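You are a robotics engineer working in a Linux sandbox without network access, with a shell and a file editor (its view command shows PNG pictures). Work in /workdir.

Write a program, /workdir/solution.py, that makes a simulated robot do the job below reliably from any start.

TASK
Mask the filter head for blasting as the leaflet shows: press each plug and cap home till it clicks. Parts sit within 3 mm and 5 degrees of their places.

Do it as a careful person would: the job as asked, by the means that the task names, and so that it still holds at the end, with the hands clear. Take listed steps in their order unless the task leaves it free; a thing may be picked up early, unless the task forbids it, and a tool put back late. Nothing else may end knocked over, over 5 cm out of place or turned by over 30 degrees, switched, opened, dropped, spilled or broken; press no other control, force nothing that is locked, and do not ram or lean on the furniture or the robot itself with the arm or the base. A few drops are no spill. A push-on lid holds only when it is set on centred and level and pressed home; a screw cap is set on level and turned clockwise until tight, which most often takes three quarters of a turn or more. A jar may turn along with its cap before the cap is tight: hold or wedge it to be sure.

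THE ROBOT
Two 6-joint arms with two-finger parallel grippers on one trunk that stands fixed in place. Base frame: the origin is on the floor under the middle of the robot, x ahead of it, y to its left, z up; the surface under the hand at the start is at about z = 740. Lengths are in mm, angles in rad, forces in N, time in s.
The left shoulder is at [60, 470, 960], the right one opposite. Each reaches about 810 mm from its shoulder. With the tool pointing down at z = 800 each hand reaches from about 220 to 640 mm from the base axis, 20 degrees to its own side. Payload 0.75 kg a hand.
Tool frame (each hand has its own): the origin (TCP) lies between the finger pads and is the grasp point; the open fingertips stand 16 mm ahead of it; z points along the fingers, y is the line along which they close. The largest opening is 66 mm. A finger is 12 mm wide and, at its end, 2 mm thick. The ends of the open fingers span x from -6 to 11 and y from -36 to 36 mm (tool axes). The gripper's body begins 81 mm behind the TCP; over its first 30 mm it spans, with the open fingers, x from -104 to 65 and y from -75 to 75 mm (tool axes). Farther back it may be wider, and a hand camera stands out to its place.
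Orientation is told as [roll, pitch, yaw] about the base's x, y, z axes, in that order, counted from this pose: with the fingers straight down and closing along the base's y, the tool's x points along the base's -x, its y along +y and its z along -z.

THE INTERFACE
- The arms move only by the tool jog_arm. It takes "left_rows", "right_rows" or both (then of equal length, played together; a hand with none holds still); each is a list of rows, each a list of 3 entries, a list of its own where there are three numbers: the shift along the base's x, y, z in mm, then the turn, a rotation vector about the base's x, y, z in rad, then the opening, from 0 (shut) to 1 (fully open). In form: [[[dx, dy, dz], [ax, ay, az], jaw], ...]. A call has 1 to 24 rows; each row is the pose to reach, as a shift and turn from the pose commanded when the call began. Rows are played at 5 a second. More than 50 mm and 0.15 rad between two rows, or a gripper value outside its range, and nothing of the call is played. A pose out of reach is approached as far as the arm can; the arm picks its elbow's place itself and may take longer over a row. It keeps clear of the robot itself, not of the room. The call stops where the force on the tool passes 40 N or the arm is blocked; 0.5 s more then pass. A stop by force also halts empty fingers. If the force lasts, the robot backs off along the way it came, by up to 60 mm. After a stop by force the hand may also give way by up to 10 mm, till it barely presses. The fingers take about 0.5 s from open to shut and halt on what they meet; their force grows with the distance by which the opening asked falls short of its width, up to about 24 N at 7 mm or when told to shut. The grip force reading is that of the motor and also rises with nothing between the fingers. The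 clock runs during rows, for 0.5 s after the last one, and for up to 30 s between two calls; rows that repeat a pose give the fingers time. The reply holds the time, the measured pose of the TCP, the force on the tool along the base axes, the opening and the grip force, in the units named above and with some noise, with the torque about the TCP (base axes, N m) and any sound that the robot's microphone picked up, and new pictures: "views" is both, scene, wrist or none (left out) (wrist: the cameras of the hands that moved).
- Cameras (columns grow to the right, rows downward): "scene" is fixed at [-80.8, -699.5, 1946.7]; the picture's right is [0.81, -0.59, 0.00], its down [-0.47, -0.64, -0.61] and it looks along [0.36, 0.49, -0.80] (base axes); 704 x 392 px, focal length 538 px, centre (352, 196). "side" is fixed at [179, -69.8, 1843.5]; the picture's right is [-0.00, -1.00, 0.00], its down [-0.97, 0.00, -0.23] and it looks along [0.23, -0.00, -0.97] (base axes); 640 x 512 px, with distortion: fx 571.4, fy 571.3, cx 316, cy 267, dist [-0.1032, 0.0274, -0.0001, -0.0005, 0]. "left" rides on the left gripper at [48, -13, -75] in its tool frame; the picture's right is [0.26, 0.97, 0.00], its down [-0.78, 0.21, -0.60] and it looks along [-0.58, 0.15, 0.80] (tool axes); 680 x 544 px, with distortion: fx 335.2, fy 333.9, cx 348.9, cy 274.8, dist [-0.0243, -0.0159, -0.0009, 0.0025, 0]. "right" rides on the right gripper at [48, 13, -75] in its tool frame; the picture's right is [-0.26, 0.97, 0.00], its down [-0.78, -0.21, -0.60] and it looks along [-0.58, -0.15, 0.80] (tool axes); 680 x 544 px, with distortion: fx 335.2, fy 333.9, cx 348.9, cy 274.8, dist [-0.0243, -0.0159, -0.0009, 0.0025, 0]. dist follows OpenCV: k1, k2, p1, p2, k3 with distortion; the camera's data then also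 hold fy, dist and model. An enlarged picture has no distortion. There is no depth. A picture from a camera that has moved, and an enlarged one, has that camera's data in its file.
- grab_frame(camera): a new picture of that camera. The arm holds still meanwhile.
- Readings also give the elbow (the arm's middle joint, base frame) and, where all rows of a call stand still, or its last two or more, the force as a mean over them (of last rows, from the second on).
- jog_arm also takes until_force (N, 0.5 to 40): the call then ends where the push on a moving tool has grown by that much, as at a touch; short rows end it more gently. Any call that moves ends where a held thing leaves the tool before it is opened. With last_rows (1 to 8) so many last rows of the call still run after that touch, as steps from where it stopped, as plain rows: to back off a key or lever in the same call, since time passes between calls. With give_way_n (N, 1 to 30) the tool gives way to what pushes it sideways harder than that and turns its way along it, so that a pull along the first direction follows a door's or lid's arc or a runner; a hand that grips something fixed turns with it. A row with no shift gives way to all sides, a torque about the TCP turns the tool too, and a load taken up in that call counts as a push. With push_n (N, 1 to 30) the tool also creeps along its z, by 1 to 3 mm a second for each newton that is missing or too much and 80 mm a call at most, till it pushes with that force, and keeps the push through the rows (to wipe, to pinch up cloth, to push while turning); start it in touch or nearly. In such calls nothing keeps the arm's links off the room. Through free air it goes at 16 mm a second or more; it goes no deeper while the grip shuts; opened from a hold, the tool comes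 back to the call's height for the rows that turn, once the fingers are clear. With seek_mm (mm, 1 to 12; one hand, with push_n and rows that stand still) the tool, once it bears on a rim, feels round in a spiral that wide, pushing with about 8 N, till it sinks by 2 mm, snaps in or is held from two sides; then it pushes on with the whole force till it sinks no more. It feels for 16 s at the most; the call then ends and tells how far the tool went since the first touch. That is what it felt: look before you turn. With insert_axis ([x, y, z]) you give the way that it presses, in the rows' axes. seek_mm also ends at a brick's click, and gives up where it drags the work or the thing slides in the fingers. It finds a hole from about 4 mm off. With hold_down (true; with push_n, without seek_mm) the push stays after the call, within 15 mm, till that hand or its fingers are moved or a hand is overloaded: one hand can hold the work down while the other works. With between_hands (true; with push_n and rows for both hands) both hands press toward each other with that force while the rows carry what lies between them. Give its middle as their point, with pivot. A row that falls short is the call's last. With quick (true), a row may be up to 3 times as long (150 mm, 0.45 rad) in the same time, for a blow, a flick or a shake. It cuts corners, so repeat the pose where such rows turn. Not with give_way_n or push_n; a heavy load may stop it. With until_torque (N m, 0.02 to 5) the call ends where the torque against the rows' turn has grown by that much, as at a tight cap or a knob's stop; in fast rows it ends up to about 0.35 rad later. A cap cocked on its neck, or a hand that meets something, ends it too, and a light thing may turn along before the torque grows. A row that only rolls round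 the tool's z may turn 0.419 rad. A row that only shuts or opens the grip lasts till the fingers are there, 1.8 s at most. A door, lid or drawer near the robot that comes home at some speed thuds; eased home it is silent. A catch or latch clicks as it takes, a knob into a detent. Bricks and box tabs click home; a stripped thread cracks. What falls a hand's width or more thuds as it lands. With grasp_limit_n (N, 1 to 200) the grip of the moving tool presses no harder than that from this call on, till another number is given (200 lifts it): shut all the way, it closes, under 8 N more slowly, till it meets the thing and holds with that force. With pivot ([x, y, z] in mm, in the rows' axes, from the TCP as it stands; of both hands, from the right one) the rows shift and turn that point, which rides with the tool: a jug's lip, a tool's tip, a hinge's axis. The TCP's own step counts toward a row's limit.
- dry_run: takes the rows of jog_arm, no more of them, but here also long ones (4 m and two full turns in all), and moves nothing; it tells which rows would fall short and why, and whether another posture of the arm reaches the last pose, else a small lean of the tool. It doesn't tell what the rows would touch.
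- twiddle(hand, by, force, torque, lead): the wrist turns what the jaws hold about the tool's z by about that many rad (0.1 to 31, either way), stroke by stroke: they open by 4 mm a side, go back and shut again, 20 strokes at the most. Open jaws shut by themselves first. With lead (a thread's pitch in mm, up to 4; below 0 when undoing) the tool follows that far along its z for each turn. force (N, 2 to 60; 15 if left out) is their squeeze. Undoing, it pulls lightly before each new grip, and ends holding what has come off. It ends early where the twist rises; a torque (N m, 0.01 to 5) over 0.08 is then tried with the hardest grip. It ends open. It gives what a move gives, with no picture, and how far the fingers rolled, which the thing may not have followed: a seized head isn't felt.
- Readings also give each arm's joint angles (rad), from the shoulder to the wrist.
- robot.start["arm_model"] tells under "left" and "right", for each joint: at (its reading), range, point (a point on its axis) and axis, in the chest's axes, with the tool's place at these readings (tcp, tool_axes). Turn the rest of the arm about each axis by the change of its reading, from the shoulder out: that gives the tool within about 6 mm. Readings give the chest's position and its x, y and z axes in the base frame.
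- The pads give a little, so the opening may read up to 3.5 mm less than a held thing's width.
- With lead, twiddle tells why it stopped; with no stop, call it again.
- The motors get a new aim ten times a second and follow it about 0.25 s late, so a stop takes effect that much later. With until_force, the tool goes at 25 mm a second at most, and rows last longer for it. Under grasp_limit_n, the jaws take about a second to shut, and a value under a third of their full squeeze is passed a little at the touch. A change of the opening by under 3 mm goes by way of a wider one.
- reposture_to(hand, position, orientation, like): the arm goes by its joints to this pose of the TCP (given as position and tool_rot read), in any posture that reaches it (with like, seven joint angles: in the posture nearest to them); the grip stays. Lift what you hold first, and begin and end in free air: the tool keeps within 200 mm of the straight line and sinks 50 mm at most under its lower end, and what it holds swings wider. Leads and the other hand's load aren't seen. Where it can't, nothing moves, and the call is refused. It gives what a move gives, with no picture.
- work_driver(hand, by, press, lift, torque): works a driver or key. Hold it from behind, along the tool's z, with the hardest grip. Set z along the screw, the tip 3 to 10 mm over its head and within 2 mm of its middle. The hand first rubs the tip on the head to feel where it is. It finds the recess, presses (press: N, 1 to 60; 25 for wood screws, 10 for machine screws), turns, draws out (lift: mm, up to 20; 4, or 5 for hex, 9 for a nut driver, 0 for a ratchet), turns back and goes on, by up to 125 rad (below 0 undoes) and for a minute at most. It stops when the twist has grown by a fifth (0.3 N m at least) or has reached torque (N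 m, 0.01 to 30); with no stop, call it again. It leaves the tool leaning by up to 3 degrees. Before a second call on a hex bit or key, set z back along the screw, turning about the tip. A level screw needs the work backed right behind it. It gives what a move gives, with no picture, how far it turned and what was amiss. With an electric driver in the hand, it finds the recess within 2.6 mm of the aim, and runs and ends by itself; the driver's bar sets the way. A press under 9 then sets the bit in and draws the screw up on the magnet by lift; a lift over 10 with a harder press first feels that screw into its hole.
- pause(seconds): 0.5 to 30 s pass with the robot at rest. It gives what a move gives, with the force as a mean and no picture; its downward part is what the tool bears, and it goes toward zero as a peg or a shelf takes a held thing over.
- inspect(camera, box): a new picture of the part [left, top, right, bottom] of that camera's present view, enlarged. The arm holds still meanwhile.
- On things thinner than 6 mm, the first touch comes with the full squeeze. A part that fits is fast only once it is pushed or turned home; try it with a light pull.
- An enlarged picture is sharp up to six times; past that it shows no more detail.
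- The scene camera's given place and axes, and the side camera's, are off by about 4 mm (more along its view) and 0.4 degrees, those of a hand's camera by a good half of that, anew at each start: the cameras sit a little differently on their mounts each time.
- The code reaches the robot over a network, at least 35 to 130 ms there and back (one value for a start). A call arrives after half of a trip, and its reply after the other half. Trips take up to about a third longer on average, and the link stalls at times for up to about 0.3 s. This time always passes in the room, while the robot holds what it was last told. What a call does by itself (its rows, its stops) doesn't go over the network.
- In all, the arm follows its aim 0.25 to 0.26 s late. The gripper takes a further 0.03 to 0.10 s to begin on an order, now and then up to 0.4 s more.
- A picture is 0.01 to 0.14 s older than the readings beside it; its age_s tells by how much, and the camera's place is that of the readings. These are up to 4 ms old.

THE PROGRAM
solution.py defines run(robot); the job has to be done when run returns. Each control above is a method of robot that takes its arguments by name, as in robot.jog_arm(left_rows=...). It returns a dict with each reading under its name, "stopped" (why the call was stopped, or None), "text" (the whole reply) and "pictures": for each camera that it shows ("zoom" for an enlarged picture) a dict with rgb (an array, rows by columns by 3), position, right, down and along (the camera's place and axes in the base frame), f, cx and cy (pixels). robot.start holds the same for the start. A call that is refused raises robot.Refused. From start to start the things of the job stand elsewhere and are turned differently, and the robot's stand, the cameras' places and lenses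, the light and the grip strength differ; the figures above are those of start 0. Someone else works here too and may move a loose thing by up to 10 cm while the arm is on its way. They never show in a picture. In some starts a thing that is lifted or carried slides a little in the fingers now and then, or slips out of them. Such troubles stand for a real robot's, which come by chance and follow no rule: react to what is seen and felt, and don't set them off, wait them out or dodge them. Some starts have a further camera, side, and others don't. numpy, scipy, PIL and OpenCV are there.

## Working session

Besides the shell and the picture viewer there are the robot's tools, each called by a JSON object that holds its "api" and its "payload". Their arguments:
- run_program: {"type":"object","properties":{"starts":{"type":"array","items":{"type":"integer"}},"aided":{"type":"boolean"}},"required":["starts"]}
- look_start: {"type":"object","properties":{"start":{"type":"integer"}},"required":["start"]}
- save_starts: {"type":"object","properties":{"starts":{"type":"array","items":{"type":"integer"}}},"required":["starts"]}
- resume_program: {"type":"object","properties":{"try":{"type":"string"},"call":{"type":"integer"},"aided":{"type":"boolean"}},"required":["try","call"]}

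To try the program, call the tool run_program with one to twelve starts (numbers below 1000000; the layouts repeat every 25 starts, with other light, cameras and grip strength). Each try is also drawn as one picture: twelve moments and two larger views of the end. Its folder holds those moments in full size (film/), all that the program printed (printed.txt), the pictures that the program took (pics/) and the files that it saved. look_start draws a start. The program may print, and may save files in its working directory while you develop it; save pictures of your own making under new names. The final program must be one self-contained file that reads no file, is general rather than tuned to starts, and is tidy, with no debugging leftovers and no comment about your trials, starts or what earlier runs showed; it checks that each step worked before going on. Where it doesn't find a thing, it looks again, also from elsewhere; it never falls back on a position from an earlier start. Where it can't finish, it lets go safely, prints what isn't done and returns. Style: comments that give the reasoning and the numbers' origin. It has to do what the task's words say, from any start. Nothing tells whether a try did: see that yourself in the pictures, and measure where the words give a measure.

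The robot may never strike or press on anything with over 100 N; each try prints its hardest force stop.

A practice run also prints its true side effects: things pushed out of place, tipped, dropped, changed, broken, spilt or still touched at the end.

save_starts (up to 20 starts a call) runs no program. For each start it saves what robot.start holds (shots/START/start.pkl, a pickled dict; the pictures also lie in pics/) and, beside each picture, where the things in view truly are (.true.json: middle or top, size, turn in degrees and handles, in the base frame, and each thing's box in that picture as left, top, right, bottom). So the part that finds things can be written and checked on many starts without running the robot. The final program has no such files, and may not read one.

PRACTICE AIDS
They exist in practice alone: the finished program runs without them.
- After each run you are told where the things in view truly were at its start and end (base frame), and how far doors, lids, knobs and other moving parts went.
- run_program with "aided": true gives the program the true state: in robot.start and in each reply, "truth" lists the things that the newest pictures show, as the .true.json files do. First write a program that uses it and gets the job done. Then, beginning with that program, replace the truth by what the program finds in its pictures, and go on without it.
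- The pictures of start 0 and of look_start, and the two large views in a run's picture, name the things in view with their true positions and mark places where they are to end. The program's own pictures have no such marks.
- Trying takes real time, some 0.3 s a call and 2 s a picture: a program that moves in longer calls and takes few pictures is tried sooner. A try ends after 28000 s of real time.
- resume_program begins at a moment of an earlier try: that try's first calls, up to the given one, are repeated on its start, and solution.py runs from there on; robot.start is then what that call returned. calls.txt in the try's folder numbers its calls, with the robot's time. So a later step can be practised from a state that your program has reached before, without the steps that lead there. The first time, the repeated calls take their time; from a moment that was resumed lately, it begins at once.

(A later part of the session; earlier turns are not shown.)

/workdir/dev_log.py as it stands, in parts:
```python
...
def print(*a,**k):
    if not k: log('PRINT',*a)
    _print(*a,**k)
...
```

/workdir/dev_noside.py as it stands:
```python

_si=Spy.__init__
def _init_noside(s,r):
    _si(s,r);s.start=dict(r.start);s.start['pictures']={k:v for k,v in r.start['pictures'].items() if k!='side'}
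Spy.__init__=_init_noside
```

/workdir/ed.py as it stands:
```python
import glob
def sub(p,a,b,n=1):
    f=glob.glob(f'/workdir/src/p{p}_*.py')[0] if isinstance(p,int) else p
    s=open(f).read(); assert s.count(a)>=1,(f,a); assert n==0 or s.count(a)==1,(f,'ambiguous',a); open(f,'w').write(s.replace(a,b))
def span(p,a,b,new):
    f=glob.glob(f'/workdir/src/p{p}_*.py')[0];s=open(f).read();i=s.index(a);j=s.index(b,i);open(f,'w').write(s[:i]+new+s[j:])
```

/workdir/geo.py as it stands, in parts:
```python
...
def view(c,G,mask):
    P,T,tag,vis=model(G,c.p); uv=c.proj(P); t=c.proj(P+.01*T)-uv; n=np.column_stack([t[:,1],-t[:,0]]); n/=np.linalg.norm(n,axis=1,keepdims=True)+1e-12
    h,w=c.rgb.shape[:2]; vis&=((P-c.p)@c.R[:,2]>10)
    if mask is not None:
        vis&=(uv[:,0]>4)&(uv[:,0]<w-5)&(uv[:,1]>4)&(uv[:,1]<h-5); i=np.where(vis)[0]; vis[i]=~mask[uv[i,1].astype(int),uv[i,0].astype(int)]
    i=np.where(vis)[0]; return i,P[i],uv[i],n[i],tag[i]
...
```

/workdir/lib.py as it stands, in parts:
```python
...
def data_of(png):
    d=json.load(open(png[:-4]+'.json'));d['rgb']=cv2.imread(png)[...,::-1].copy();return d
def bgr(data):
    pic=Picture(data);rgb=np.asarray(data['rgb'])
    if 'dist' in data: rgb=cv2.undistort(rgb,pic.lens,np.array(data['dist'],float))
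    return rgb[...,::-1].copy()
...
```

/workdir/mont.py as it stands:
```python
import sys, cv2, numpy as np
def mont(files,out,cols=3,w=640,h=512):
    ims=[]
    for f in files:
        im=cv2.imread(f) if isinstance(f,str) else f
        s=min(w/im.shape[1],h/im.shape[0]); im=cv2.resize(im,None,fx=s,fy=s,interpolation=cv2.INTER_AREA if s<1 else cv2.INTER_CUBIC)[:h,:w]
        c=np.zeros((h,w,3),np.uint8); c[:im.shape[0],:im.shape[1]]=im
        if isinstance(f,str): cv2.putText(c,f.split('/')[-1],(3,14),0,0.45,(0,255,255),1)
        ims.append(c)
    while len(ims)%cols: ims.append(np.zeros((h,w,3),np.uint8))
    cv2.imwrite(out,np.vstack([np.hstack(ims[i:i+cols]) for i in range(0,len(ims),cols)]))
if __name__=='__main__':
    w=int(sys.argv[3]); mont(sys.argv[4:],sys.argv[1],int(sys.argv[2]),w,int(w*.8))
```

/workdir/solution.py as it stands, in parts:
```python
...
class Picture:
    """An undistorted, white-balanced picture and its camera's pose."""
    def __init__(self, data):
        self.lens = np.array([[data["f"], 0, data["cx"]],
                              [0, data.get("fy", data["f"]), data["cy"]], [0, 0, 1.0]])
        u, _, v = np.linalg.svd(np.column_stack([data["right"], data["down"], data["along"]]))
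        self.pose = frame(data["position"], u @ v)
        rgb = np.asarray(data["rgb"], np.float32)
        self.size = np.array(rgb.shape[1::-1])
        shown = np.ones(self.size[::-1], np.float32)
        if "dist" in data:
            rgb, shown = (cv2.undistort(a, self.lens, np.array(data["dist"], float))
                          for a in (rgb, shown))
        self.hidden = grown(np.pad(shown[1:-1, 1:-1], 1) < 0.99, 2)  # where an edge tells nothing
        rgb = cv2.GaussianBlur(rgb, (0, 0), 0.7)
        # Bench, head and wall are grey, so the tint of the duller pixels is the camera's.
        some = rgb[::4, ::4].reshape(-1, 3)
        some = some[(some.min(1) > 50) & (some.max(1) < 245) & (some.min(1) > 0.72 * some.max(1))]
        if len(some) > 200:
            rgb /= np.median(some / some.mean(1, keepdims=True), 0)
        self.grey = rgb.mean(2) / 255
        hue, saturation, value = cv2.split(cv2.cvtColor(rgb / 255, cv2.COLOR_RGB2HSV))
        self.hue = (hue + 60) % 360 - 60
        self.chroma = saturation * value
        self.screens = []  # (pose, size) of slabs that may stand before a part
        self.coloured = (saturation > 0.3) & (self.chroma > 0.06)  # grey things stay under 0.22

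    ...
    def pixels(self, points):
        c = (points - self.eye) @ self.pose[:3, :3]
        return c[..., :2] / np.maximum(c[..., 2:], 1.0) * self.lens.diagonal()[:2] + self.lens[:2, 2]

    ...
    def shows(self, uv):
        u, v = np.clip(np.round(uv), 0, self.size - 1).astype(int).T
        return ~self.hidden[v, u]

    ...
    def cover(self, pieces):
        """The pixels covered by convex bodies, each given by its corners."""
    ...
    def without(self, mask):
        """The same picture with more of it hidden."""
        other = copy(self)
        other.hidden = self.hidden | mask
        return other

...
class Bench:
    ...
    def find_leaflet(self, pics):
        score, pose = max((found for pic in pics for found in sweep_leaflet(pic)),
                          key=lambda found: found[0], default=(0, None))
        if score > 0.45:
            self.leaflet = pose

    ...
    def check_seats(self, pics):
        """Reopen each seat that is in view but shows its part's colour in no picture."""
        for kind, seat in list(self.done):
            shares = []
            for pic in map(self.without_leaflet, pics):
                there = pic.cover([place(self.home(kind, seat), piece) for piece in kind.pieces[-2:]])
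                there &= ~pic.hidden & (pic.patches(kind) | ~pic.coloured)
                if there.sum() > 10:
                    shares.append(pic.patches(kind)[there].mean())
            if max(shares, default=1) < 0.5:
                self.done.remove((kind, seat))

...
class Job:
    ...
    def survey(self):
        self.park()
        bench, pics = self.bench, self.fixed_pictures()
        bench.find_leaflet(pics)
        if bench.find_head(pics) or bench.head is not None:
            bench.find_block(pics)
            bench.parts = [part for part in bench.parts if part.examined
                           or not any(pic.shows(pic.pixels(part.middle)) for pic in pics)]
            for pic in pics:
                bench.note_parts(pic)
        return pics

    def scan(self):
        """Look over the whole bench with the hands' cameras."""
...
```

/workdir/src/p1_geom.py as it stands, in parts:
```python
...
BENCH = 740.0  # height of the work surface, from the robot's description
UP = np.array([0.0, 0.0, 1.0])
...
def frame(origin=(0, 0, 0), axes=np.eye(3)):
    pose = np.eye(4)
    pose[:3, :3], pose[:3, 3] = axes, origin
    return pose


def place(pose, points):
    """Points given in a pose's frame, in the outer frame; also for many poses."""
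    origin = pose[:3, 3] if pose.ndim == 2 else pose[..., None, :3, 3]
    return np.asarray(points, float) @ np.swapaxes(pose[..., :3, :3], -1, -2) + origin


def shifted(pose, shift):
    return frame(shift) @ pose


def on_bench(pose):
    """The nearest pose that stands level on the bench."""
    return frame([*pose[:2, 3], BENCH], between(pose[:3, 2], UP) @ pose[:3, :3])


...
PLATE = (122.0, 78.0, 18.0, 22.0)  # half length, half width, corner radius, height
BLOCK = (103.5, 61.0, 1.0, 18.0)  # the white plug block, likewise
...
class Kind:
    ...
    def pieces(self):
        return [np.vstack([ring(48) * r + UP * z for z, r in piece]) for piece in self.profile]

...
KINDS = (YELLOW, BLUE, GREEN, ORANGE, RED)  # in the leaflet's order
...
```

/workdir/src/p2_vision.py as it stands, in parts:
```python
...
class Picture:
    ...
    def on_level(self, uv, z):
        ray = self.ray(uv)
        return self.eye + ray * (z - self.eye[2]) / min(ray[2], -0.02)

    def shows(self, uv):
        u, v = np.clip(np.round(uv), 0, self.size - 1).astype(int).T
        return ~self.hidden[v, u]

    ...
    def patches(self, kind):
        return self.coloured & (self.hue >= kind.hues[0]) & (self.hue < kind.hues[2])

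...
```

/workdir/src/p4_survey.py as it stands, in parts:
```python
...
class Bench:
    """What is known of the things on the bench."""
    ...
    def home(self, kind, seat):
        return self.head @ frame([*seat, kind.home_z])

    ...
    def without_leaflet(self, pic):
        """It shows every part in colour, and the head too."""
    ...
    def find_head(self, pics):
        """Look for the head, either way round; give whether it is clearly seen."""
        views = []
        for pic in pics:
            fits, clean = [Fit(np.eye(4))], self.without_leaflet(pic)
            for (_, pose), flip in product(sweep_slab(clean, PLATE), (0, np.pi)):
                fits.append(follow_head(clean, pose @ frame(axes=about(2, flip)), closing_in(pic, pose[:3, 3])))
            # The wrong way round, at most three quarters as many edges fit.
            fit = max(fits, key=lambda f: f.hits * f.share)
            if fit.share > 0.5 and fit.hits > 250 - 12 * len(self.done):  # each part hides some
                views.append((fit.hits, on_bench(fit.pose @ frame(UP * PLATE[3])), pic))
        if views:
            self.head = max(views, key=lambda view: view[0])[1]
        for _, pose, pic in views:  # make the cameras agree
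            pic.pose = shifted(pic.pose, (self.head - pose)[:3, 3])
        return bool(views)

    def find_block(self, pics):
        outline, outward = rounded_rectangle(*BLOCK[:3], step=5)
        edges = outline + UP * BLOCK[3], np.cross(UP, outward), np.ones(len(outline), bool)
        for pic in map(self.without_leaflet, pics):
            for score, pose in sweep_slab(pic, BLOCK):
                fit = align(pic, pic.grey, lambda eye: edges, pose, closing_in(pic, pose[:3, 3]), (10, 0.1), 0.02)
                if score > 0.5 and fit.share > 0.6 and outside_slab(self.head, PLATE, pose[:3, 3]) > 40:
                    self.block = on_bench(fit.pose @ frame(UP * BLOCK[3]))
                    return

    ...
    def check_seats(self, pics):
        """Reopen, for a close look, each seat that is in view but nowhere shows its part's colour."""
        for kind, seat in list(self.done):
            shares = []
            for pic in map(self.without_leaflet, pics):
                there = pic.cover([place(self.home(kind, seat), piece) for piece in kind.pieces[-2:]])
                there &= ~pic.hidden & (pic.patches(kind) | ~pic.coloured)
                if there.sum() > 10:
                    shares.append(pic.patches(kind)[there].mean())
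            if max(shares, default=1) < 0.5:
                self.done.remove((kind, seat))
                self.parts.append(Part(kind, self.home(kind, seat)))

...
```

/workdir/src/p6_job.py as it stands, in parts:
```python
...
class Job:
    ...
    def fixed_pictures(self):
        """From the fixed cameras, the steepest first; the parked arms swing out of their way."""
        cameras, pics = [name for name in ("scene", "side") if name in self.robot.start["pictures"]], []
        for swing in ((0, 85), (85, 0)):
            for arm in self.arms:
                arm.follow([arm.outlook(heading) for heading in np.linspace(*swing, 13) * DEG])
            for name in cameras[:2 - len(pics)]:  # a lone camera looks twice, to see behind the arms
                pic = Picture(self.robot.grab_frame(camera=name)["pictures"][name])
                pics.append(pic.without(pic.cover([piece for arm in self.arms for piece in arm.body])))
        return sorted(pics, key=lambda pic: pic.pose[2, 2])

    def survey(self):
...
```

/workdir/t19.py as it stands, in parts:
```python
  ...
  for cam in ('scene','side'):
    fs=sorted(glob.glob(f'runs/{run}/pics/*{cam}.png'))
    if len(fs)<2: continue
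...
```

View /workdir/v/a.png

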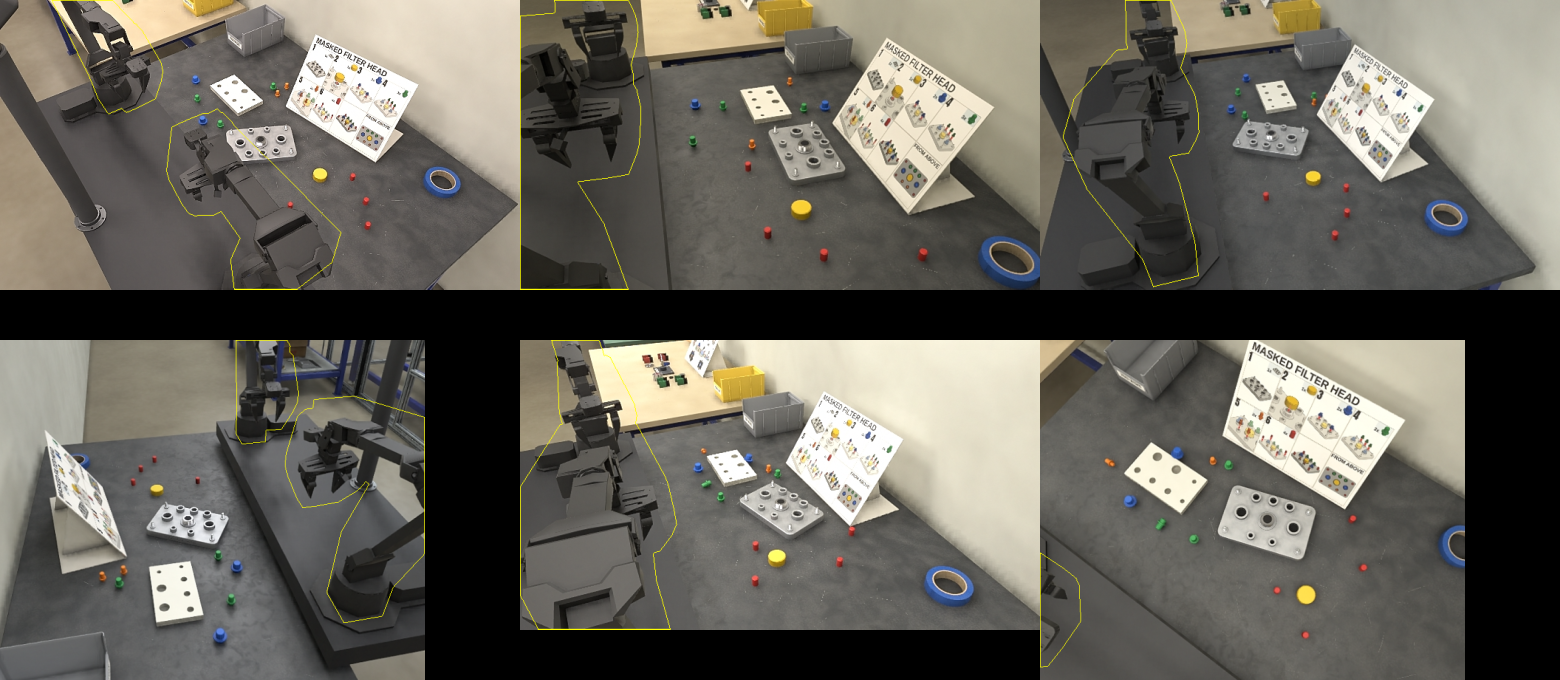

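```bash
cd /workdir && python - <<'E'
from ed import *
sub(6,'''                pic = Picture(self.robot.grab_frame(camera=name)["pictures"][name])
                pics.append(pic.without(pic.cover([piece for arm in self.arms for piece in arm.body])))
''','''                pic = Picture(self.robot.grab_frame(camera=name)["pictures"][name])
                pic.arms = pic.cover([piece for arm in self.arms for piece in arm.body])
                pics.append(pic)
''')
sub(2,'''        self.screens = []''','''        self.arms = np.zeros_like(self.hidden)  # where an arm may stand before the bench
        self.screens = []''')
sub(6,'''                           or not any(pic.shows(pic.pixels(part.middle)) for pic in pics)]''',
'''                           or not any(pic.without(pic.arms).shows(pic.pixels(part.middle)) for pic in pics)]''')
sub(4,"there &= ~pic.hidden & (","there &= ~pic.hidden & ~pic.arms & (")
E
cat > dev_blind.py <<'E'

# fixed cameras are blind at the first survey: exercises scan()
_fp=Job.fixed_pictures;BL=[0]
def _blind(j):
    pics=_fp(j);BL[0]+=1
    if BL[0]==1:
        j.bench.find_leaflet(pics)
        for p in pics: p.hidden[:]=True
    return pics
Job.fixed_pictures=_blind
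E
cat src/p*.py dev_log.py dev_noside.py dev_blind.py > solution.py; python -c "import solution"
```

```text
(no output)
```

{"api": "run_program", "payload": {"starts": [88,58,61,91], "aided": true}}

```text
start 88: the program ran to its end; ended at 648 s after 384 calls; force stops 0; side effects: none; picture: runs/031_start88/film.png
truly, at the start (base frame, mm): filter head middle [402.0, -2.0, 761.0], turned 150.0 degrees; yellow spigot cap middle [483.0, -235.0, 750.0], turned -5.0 degrees; blue masking plug middle [397.0, 455.0, 756.0], turned -90.0 degrees; blue masking plug middle [295.0, 226.0, 756.0], turned -9.0 degrees; green masking plug middle [342.0, 347.0, 756.0], turned -169.0 degrees; green masking plug middle [635.0, 225.0, 756.0], turned 6.0 degrees; green masking plug middle [338.0, 169.0, 756.0], turned 21.0 degrees; orange masking plug middle [621.0, 178.0, 756.0], turned -157.0 degrees; orange masking plug middle [681.0, 191.0, 756.0], turned 51.0 degrees; red stud cap middle [530.0, -402.0, 752.0], turned -75.0 degrees; red stud cap middle [322.0, -270.0, 752.0], turned 120.0 degrees; red stud cap middle [566.0, -307.0, 752.0], turned 104.0 degrees; red stud cap middle [469.0, -468.0, 752.0], turned 25.0 degrees; plug block middle [486.0, 281.0, 749.0], turned -90.0 degrees; leaflet middle [740.0, -82.0, 873.0], turned -80.0 degrees
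truly, at the end (base frame, mm): filter head middle [402.0, -2.0, 761.0], turned 150.0 degrees; yellow spigot cap middle [402.0, -2.0, 777.0], turned 21.0 degrees; blue masking plug middle [338.0, 34.0, 781.0], turned -142.0 degrees; blue masking plug middle [467.0, -39.0, 781.0], turned -65.0 degrees; green masking plug middle [374.0, -53.0, 781.0], turned 107.0 degrees; green masking plug middle [417.0, -73.0, 781.0], turned -30.0 degrees; green masking plug middle [334.0, -26.0, 781.0], turned 13.0 degrees; orange masking plug middle [403.0, 60.0, 781.0], turned -162.0 degrees; orange masking plug middle [455.0, 31.0, 781.0], turned -38.0 degrees; red stud cap middle [342.0, 98.0, 777.0], turned -6.0 degrees; red stud cap middle [285.0, -3.0, 777.0], turned 140.0 degrees; red stud cap middle [520.0, -2.0, 777.0], turned 119.0 degrees; red stud cap middle [462.0, -103.0, 777.0], turned 58.0 degrees; plug block middle [486.0, 281.0, 749.0], turned -90.0 degrees
After 10 parts: the red stud cap has moved
All plugs and caps are home.

start 58: the program ran to its end; ended at 841 s after 503 calls; force stops 0; side effects: none; picture: runs/031_start58/film.png
truly, at the start (base frame, mm): filter head middle [569.0, -19.0, 761.0], turned -92.0 degrees; yellow spigot cap middle [484.0, -232.0, 750.0], turned -155.0 degrees; blue masking plug middle [720.0, 194.0, 756.0], turned -99.0 degrees; blue masking plug middle [309.0, 332.0, 756.0], turned -129.0 degrees; green masking plug middle [396.0, 294.0, 756.0], turned -176.0 degrees; green masking plug middle [648.0, 201.0, 756.0], turned 136.0 degrees; green masking plug middle [274.0, 116.0, 756.0], turned -103.0 degrees; orange masking plug middle [664.0, 397.0, 756.0], turned 58.0 degrees; orange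 masking plug middle [434.0, 49.0, 756.0], turned 118.0 degrees; red stud cap middle [389.0, -279.0, 752.0], turned -115.0 degrees; red stud cap middle [484.0, -372.0, 752.0], turned -111.0 degrees; red stud cap middle [681.0, -432.0, 752.0], turned -90.0 degrees; red stud cap middle [402.0, -38.0, 752.0], turned -11.0 degrees; plug block middle [536.0, 282.0, 749.0], turned -90.0 degrees
truly, at the end (base frame, mm): filter head middle [569.0, -20.0, 761.0], turned -92.0 degrees; yellow spigot cap middle [569.0, -20.0, 777.0], turned 168.0 degrees; blue masking plug middle [567.0, -94.0, 781.0], turned -133.0 degrees; blue masking plug middle [571.0, 54.0, 781.0], turned 158.0 degrees; green masking plug middle [627.0, -21.0, 781.0], turned 139.0 degrees; green masking plug middle [624.0, 27.0, 781.0], turned 86.0 degrees; green masking plug middle [621.0, -69.0, 781.0], turned -149.0 degrees; orange masking plug middle [515.0, 12.0, 781.0], turned 21.0 degrees; orange masking plug middle [513.0, -48.0, 781.0], turned 102.0 degrees; red stud cap middle [508.0, -120.0, 777.0], turned -73.0 degrees; red stud cap middle [624.0, -123.0, 777.0], turned -142.0 degrees; red stud cap middle [514.0, 84.0, 777.0], turned -10.0 degrees; red stud cap middle [630.0, 81.0, 777.0], turned -12.0 degrees; plug block middle [536.0, 282.0, 749.0], turned -90.0 degrees
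All plugs and caps are home.

start 61: the program ran to its end; ended at 673 s after 408 calls; force stops 0; side effects: none; picture: runs/031_start61/film.png
truly, at the start (base frame, mm): filter head middle [422.0, -150.0, 761.0], turned 16.0 degrees; yellow spigot cap middle [621.0, -571.0, 750.0], turned -120.0 degrees; blue masking plug middle [634.0, 191.0, 756.0], turned -70.0 degrees; blue masking plug middle [422.0, 297.0, 756.0], turned 45.0 degrees; green masking plug middle [346.0, 203.0, 756.0], turned 75.0 degrees; green masking plug middle [607.0, 92.0, 756.0], turned 56.0 degrees; green masking plug middle [393.0, 125.0, 756.0], turned 172.0 degrees; orange masking plug middle [349.0, 90.0, 756.0], turned -115.0 degrees; orange masking plug middle [580.0, -308.0, 756.0], turned 31.0 degrees; red stud cap middle [624.0, -211.0, 752.0], turned 33.0 degrees; red stud cap middle [505.0, -354.0, 752.0], turned -61.0 degrees; red stud cap middle [478.0, -291.0, 752.0], turned 104.0 degrees; red stud cap middle [311.0, -392.0, 752.0], turned -159.0 degrees; plug block middle [486.0, 131.0, 749.0], turned -90.0 degrees; leaflet middle [755.0, -208.0, 873.0], turned -90.0 degrees
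truly, at the end (base frame, mm): filter head middle [422.0, -149.0, 761.0], turned 16.0 degrees; yellow spigot cap middle [422.0, -149.0, 777.0], turned -63.0 degrees; blue masking plug middle [351.0, -170.0, 781.0], turned -132.0 degrees; blue masking plug middle [493.0, -129.0, 781.0], turned 120.0 degrees; green masking plug middle [405.0, -94.0, 781.0], turned 10.0 degrees; green masking plug middle [453.0, -84.0, 781.0], turned 11.0 degrees; green masking plug middle [361.0, -111.0, 781.0], turned 138.0 degrees; orange masking plug middle [466.0, -194.0, 781.0], turned -138.0 degrees; orange masking plug middle [409.0, -211.0, 781.0], turned 56.0 degrees; red stud cap middle [536.0, -176.0, 777.0], turned 35.0 degrees; red stud cap middle [308.0, -123.0, 777.0], turned -22.0 degrees; red stud cap middle [503.0, -65.0, 777.0], turned 123.0 degrees; red stud cap middle [340.0, -234.0, 777.0], turned -111.0 degrees
After 4 parts: the fingers have missed the green plug
All plugs and caps are home.

start 91: the program ran to its end; ended at 739 s after 442 calls; force stops 0; side effects: none; picture: runs/031_start91/film.png
truly, at the start (base frame, mm): filter head middle [396.0, 172.0, 761.0], turned 5.0 degrees; yellow spigot cap middle [644.0, -133.0, 750.0], turned -27.0 degrees; blue masking plug middle [647.0, 257.0, 756.0], turned -129.0 degrees; blue masking plug middle [403.0, 341.0, 756.0], turned 144.0 degrees; green masking plug middle [544.0, 579.0, 751.0], turned -174.0 degrees; green masking plug middle [678.0, 490.0, 756.0], turned 56.0 degrees; green masking plug middle [425.0, 402.0, 756.0], turned -71.0 degrees; orange masking plug middle [632.0, 442.0, 756.0], turned -26.0 degrees; orange masking plug middle [652.0, 317.0, 756.0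], turned 174.0 degrees; red stud cap middle [430.0, 38.0, 752.0], turned 178.0 degrees; red stud cap middle [662.0, 61.0, 752.0], turned 179.0 degrees; red stud cap middle [676.0, 157.0, 752.0], turned 27.0 degrees; red stud cap middle [500.0, -108.0, 752.0], turned 58.0 degrees; plug block middle [536.0, 432.0, 749.0], turned -90.0 degrees
truly, at the end (base frame, mm): filter head middle [396.0, 172.0, 761.0], turned 5.0 degrees; yellow spigot cap middle [396.0, 172.0, 777.0], turned -42.0 degrees; blue masking plug middle [470.0, 179.0, 781.0], turned -154.0 degrees; blue masking plug middle [322.0, 166.0, 781.0], turned 108.0 degrees; green masking plug middle [391.0, 230.0, 781.0], turned -2.0 degrees; green masking plug middle [343.0, 222.0, 781.0], turned 36.0 degrees; green masking plug middle [439.0, 230.0, 781.0], turned -93.0 degrees; orange masking plug middle [371.0, 115.0, 781.0], turned -71.0 degrees; orange masking plug middle [430.0, 120.0, 781.0], turned 140.0 degrees; red stud cap middle [289.0, 222.0, 777.0], turned -169.0 degrees; red stud cap middle [493.0, 239.0, 777.0], turned 91.0 degrees; red stud cap middle [502.0, 123.0, 777.0], turned 81.0 degrees; red stud cap middle [299.0, 106.0, 777.0], turned 85.0 degrees; plug block middle [536.0, 432.0, 749.0], turned -90.0 degrees
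After 0 parts: the yellow spigot cap isn't where it was seen
All plugs and caps are home.
```

```bash
cd /workdir; grep -B12 -A7 "fingers have missed" runs/031_start61/log.txt | cut -c1-250; grep -h " scan = " runs/031_*/log.txt | cut -c1-420; grep -E "advance|set_down|> fit| press |survey" runs/031_start58/log.txt | cut -c1-60 | tr '\n' ';'
```

```text
160 > advance green plug
160   route = Move 0.3 left <598.3 83.2 777.8 t145.0> q[-0.6 1. 1.1 0.1 0.5 -0.2] -> (48, 54) <441.2 -94.2 764.9 t0.0>
162   follow_part = Fit<604.1 78.4 734.8 t2.0> 99 0.82
162   route = Move 0.3 left <595.6 82.2 777.8 t145.0> q[-0.7 1. 1.1 0.2 0.5 -0.4] -> (48, 54) <441.2 -94.2 764.9 t0.0>
162 > pick g<599.2 80.4 740.0 t0.0> <595.6 82.2 777.8 t145.0>
164   alight = [-1. 1. -3.3]
165   follow_part = Fit<601.6 79.7 737.8 t0.6> 100 0.80
166   alight = [-0.3 -1.3 0.6]
167   alight = [-0.5 0.7 0.1]
169   lower = None [-2.2 1.5 -3.1]
170   grip 0.0 0.3 [0.3 0.4 0. ]
171   grip 27.6 28.1 [-0.4 -0.6 -0.2]
171 PRINT After 4 parts: the fingers have missed the green plug
171 > recover
174   grip 66.0 65.9 [-0.9 0.4 -0.7]
182   find_head = True Fit<420.3 -157.0 743.9 t0.3> 731 0.97
182   survey = (. .) head <420.4 -156.9 740.0 t0.0> block <485.8 126.8 740.0 t0.0> leaf <656.0 -192.0 740.0 t0.0> (g<342.5 195.6 740.0 t0.0> g<657.7 35.8 740.0 t0.0> o<578.1 -320.9 740.0 t0.0> o<344.5 80.5 740.0 t0.0> r<306.7 -406.4 740.0 t0.0> r<502
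182 > advance green plug
182   route = Move 1.2 left <339.7 194.6 778.1 t150.0> q[-1. 0.5 2.1 0.9 0.7 -2.1] -> (0, 58) <404.0 -101.3 765.0 t0.0>
184   follow_part = Fit<344.8 195.0 737.0 t1.2> 88 0.74
39   scan = None (b<301.3 322.5 740.0 t0.0> g<287.9 106.8 740.0 t0.0> g<390.6 285.5 740.0 t0.0> o<420.1 37.3 740.0 t0.0> r<407.5 -47.4 740.0 t0.0> g<640.1 182.3 740.0 t0.0> o<661.7 376.1 740.0 t0.0> y<486.0 -240.0 740.0 t0.0> r<391.6 -287.3 740.0 t0.0> r<484.3 -380.9 740.0 t0.0> r<679.2 -445.0 740.0 t0.0>)
38   scan = None (b<428.2 292.4 740.0 t0.0> g<357.4 194.2 740.0 t0.0> g<400.7 113.5 740.0 t0.0> o<355.6 80.8 740.0 t0.0> b<632.5 172.7 740.0 t0.0> g<577.6 93.9 740.0 t0.0> y<606.6 -583.2 740.0 t0.0> r<298.3 -399.0 740.0 t0.0> r<495.8 -363.0 740.0 t0.0> o<574.0 -319.6 740.0 t0.0> r<471.8 -297.9 740.0 t0.0>)
38   scan = None (b<390.3 445.2 740.0 t0.0> b<294.2 225.1 740.0 t0.0> g<339.2 342.3 740.0 t0.0> g<338.3 169.2 740.0 t0.0> g<630.5 209.1 740.0 t0.0> o<619.8 168.4 740.0 t0.0> o<680.9 182.5 740.0 t0.0> y<478.8 -235.1 740.0 t0.0> r<467.0 -470.7 740.0 t0.0> r<526.6 -402.5 740.0 t0.0> r<321.0 -271.4 740.0 t0.0> r<563.9 -307.8 740.0 t0.0>)
40   scan = None (b<406.6 332.3 740.0 t0.0> g<433.1 395.2 740.0 t0.0> g<545.9 569.5 740.0 t0.0> o<637.0 431.0 740.0 t0.0> r<428.0 40.4 740.0 t0.0> o<647.4 316.8 740.0 t0.0> r<673.5 146.3 740.0 t0.0> r<658.1 50.2 740.0 t0.0> g<681.1 478.9 740.0 t0.0> r<495.8 -120.9 740.0 t0.0> y<640.9 -137.9 740.0 t0.0>)
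2 > advance yellow spigot cap;8   survey = (. .) head None block None leaf <720.0 -104.0 7;50 > fit (0 0);67   press = None 26.1 True 8;70 > advance blue plug;88 > fit (-74 0);104   press = None 24.8 True 6;107 > advance blue plug;115   survey = (. .) head <560.6 -21.2 740.0 t0.0> block <52;128 > set_down;141 > advance blue plug;155 > fit (74 0);166   press = None 24.6 True 4;169 > advance green plug;181 > fit (48 54);191   press = None 25.7 True 4;194 > advance green plug;208 > fit (-48 54);223   press = None 25.3 True 4;226 > advance green plug;239 > set_down;249 > advance green plug;263 > fit (0 58);273   press = None 24.6 True 4;276 > advance orange plug;287 > fit (30 -55);300   press = None 24.7 True 4;303 > advance orange plug;316 > fit (-30 -55);328   press = None 24.5 True 4;331 > advance red stud cap;342 > fit (-102 58);358   press = None 24.9 True 8;361 > advance red stud cap;374 > fit (102 -58);391   press = None 25.3 True 8;394 > advance red stud cap;405 > fit (102 58);421   press = None 24.9 True 6;424 > advance red stud cap;435 > fit (-102 -58);452   press = None 25.0 True 8;463   survey = (. .) head <560.0 -22.2 740.0 t0.0> block <52;463 > advance red stud cap;482   press = None 25.4 False 24;499   press = None 25.5 False 24;
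```

```bash
cd /workdir && cat > t20.py <<'E'
from lib import *
ims=[]
for run in sorted(glob.glob('runs/029_*')+glob.glob('runs/03[01]_*')):
  for cam in ('scene','side'):
    fs=sorted(glob.glob(f'{run}/pics/*{cam}.png'))
    if len(fs)<3: continue
    f=fs[-2] if '031' in run else fs[-1]
    d=data_of(f);pic=Picture(d);b=Bench();b.done=[(k,s) for k in KINDS for s in k.seats];b.find_leaflet([pic])
    if not b.find_head([pic]): print(run,cam,'no head');continue
    pic=b.without_leaflet(pic);S=[]
    for kind,seat in b.done:
        there = pic.cover([place(b.home(kind, seat), piece) for piece in kind.pieces[-2:]])
        there &= ~pic.hidden & (pic.patches(kind) | ~pic.coloured)
        S.append(pic.patches(kind)[there].mean() if there.sum()>10 else 1)
    print(run[5:],cam,'%.2f'%min(S),b.done[np.argmin(S)][0].name[0],end=' | ')
    if min(S)<.58:
        im=bgr(d);m=pic.cover([place(b.home(k,s),p) for k,s in b.done for p in k.pieces[-2:]]).astype(np.uint8)
        u,v=pic.pixels(b.head[:3,3]+UP*30).astype(int);sl=np.s_[max(v-55,0):v+55,max(u-70,0):u+70]
        im=cv2.resize(im[sl],None,fx=4,fy=4);c,_=cv2.findContours(cv2.resize(m[sl],None,fx=4,fy=4,interpolation=0),1,1);cv2.drawContours(im,c,-1,(0,255,255),1);ims.append(im)
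mont(ims[:6],'v/a.png',3,480,380)
E
timeout 570 python t20.py
```

```text
029_start31 scene 0.42 r | 029_start31 side 0.71 g | 029_start50 scene 0.52 g | 029_start50 side 0.69 g | 029_start52 scene 0.64 g | 029_start52 side 0.59 g | 029_start53 scene 0.70 r | 029_start53 side 0.72 g | 029_start56 scene 0.70 g | 029_start56 side 0.75 g | 029_start63 scene 0.56 r | 029_start63 side 0.62 g | 029_start64 scene 0.63 r | 029_start64 side 0.60 g | 029_start66 scene 0.61 g | 029_start66 side 0.70 g | 029_start69 scene 0.69 g | 029_start69 side 0.54 g | 029_start72 scene 0.60 g | 029_start72 side 0.64 g | 029_start73 scene 0.64 g | 029_start73 side 0.65 g | 029_start74 scene 0.69 g | 029_start74 side 0.75 g | 030_start51 scene 0.68 r | 030_start55 scene 0.71 r | 030_start57 scene 0.65 g | 030_start58 scene 0.50 r | 030_start59 scene 0.70 g | 030_start60 scene 0.70 r | 030_start61 scene 0.66 g | 030_start62 scene 0.57 g | 030_start65 scene 0.71 g | 030_start78 scene 0.61 g | 030_start88 scene 0.00 r | 030_start91 scene 0.66 g | 031_start58 scene 0.49 r | 031_start61 scene 0.63 g | 031_start88 scene 0.00 r | 031_start91 scene 0.67 g | 
```

View /workdir/v/a.png

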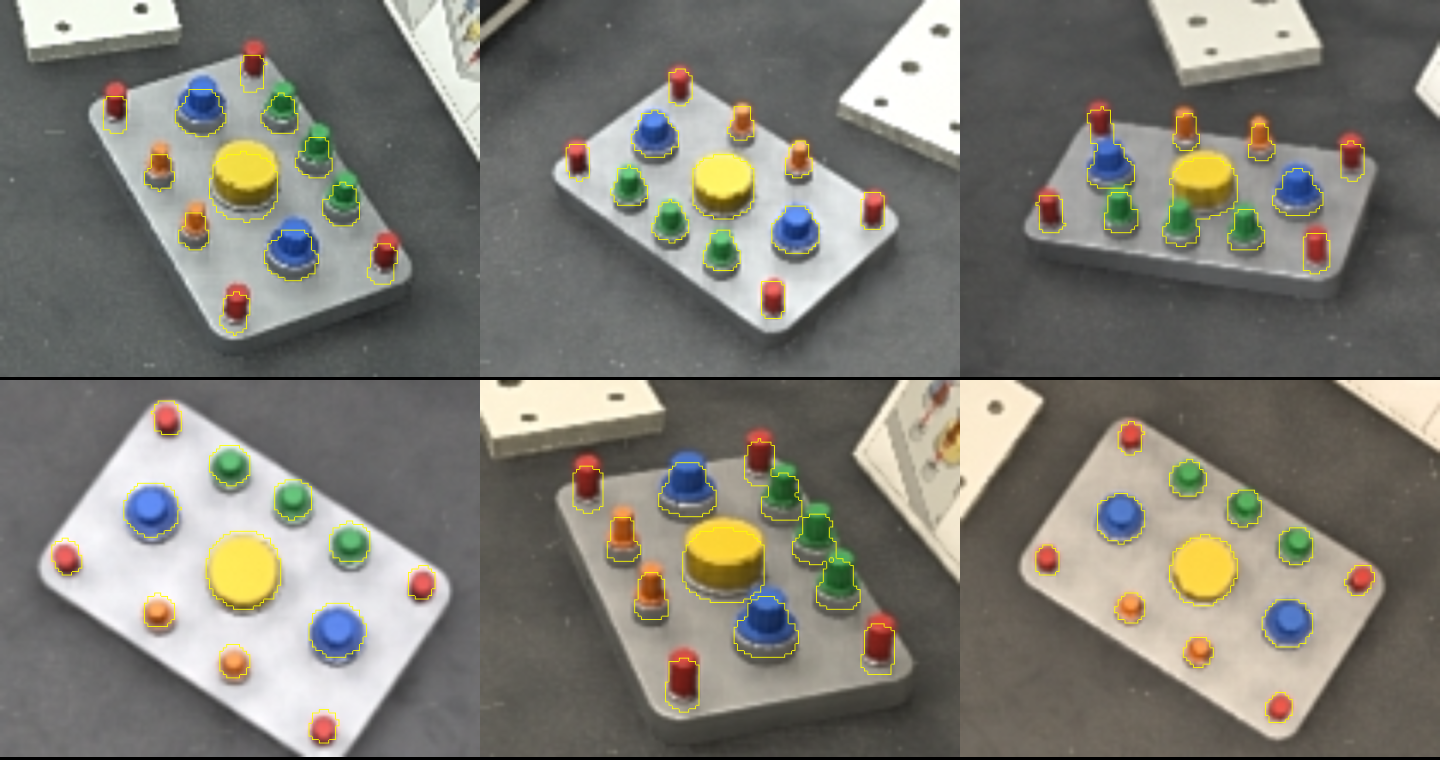

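```bash
cd /workdir && python - <<'E'
from ed import *
sub(4,'''                views.append((fit.hits, on_bench(fit.pose @ frame(UP * PLATE[3])), pic))
        if views:
            self.head = max(views, key=lambda view: view[0])[1]
        for _, pose, pic in views:  # make the cameras agree
            pic.pose = shifted(pic.pose, (self.head - pose)[:3, 3])
''','''                views.append((fit, pic))
        if views:
            fit, pic = max(views, key=lambda view: view[0].hits)
            self.head = pic.slid_to_bench(fit.pose)
        for fit, pic in views:  # make the cameras agree
            pic.pose = shifted(pic.pose, (self.head - fit.pose)[:3, 3])
''')
sub(4,"self.block = on_bench(fit.pose @ frame(UP * BLOCK[3]))","self.block = pic.slid_to_bench(fit.pose)")
sub(2,'''    def shows(self, uv):''','''    def slid_to_bench(self, pose):
        """A pose slid onto the bench along the sight, in which direction it is least sure."""
        return on_bench(frame(self.on_level(self.pixels(pose[:3, 3]), BENCH), pose[:3, :3]))

    def shows(self, uv):''')
E
(timeout 570 python t20.py > /tmp/t20.out 2>&1 &) ; timeout 570 python t4.py | grep -v "^[0-9]* extra b \[[^]]*\]$" | tail -n +6; sleep 20; cat /tmp/t20.out | head -c 1600
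```

```text
5 extra o [ 485. -152.]
31 HEAD
39 miss g [455. 254.]
40 miss g [325. 346.]
('side', 'scene') [ 6.7 14.  21.4] noblock 1 11 [ 3.4  1.1 -0.4] [6.  4.6 1.1]
8 miss g [396. 294.] miss g [274. 116.]
10 miss o [354. 206.]
12 miss g [342. -24.] miss o [352.  99.]
24 miss o [429. 495.]
26 miss o [551. -51.]
28 miss b [502. 303.]
34 miss g [479. 428.]
38 miss o [681. 191.]
40 miss g [325. 346.] miss o [381. 454.]
5005 miss g [266. 278.]
100009 miss g [697. 163.]
777713 miss b [396. 455.] miss o [681. 192.]
('scene',) [ 7.  13.7 22.5] noblock 7 5 [ 6.3 19.7 -0.4] [ 5.3 38.3  1. ]
029_start31 scene 0.68 g | 029_start31 side 0.69 g | 029_start50 scene 0.53 g | 029_start50 side 0.71 g | 029_start52 scene 0.65 g | 029_start52 side 0.58 r | 029_start53 scene 0.70 r | 029_start53 side 0.72 g | 029_start56 scene 0.73 g | 029_start56 side 0.73 g | 029_start63 scene 0.63 g | 029_start63 side 0.62 g | 029_start64 scene 0.62 r | 029_start64 side 0.59 g | 029_start66 scene 0.61 g | 029_start66 side 0.70 g | 029_start69 scene 0.71 g | 029_start69 side 0.54 g | 029_start72 scene 0.56 g | 029_start72 side 0.65 g | 029_start73 scene 0.64 g | 029_start73 side 0.67 g | 029_start74 scene 0.71 g | 029_start74 side 0.76 g | 030_start51 scene 0.69 g | 030_start55 scene 0.71 g | 030_start57 scene 0.73 g | 030_start58 scene 0.72 g | 030_start59 scene 0.70 g | 030_start60 scene 0.72 r | 030_start61 scene 0.66 g | 030_start62 scene 0.55 g | 030_start65 scene 0.72 g | 030_start78 scene 0.64 g | 030_start88 scene 0.00 r | 030_start91 scene 0.66 g | 031_start58 scene 0.71 r | 031_start61 scene 0.64 g | 031_start88 scene 0.00 r | 031_start91 scene 0.67 g | 
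```

```bash
cd /workdir && python - <<'E'
from ed import *
sub(4,'''            fit, pic = max(views, key=lambda view: view[0].hits)
            self.head = pic.slid_to_bench(fit.pose)
        for fit, pic in views:  # make the cameras agree
''','''            self.head = on_bench(max((fit for fit, _ in views), key=lambda fit: fit.hits).pose)
        for fit, pic in views:  # make the cameras agree with the bench and with each other
''')
sub(4,"self.block = pic.slid_to_bench(fit.pose)","self.block = on_bench(fit.pose @ frame(UP * BLOCK[3]))")
span(2,"    def slid_to_bench","    def shows","")
sub(4,"if max(shares, default=1) < 0.5:","if max(shares, default=1) < 0.4:  # from afar a part fills 0.5 to 0.8 of its outline")
E
(timeout 570 python t20.py > /tmp/t20.out 2>&1 &) ; timeout 570 python t4.py | grep -v "^[0-9]* extra b \[[^]]*\]$" | tail -n +6 | grep -v miss; sleep 20; grep -o " 0\.[0-9]* " /tmp/t20.out | sort | head -8 | tr '\n' ' '
```

```text
5 extra o [ 487. -155.]
('side', 'scene') [ 6.2 12.2 18.9] noblock 1 11 [ 3.4  1.1 -0.4] [6.  4.6 1.1]
('scene',) [ 7.1 13.2 21.8] noblock 6 5 [ 6.3 19.7 -0.4] [ 5.3 38.3  1. ]
 0.00   0.00   0.53   0.54   0.55   0.56   0.58   0.59  
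```

```bash
cd /workdir && python - <<'E'
from ed import *
sub(4,"< 0.4:  # from afar a part fills 0.5 to 0.8 of its outline","< 0.5:  # from afar, a part fills 0.55 to 0.8 of its outline")
E
cp -r src bak/src032; cat src/p*.py dev_log.py dev_drop.py > solution.py; python -c "import solution"
```

```text
(no output)
```

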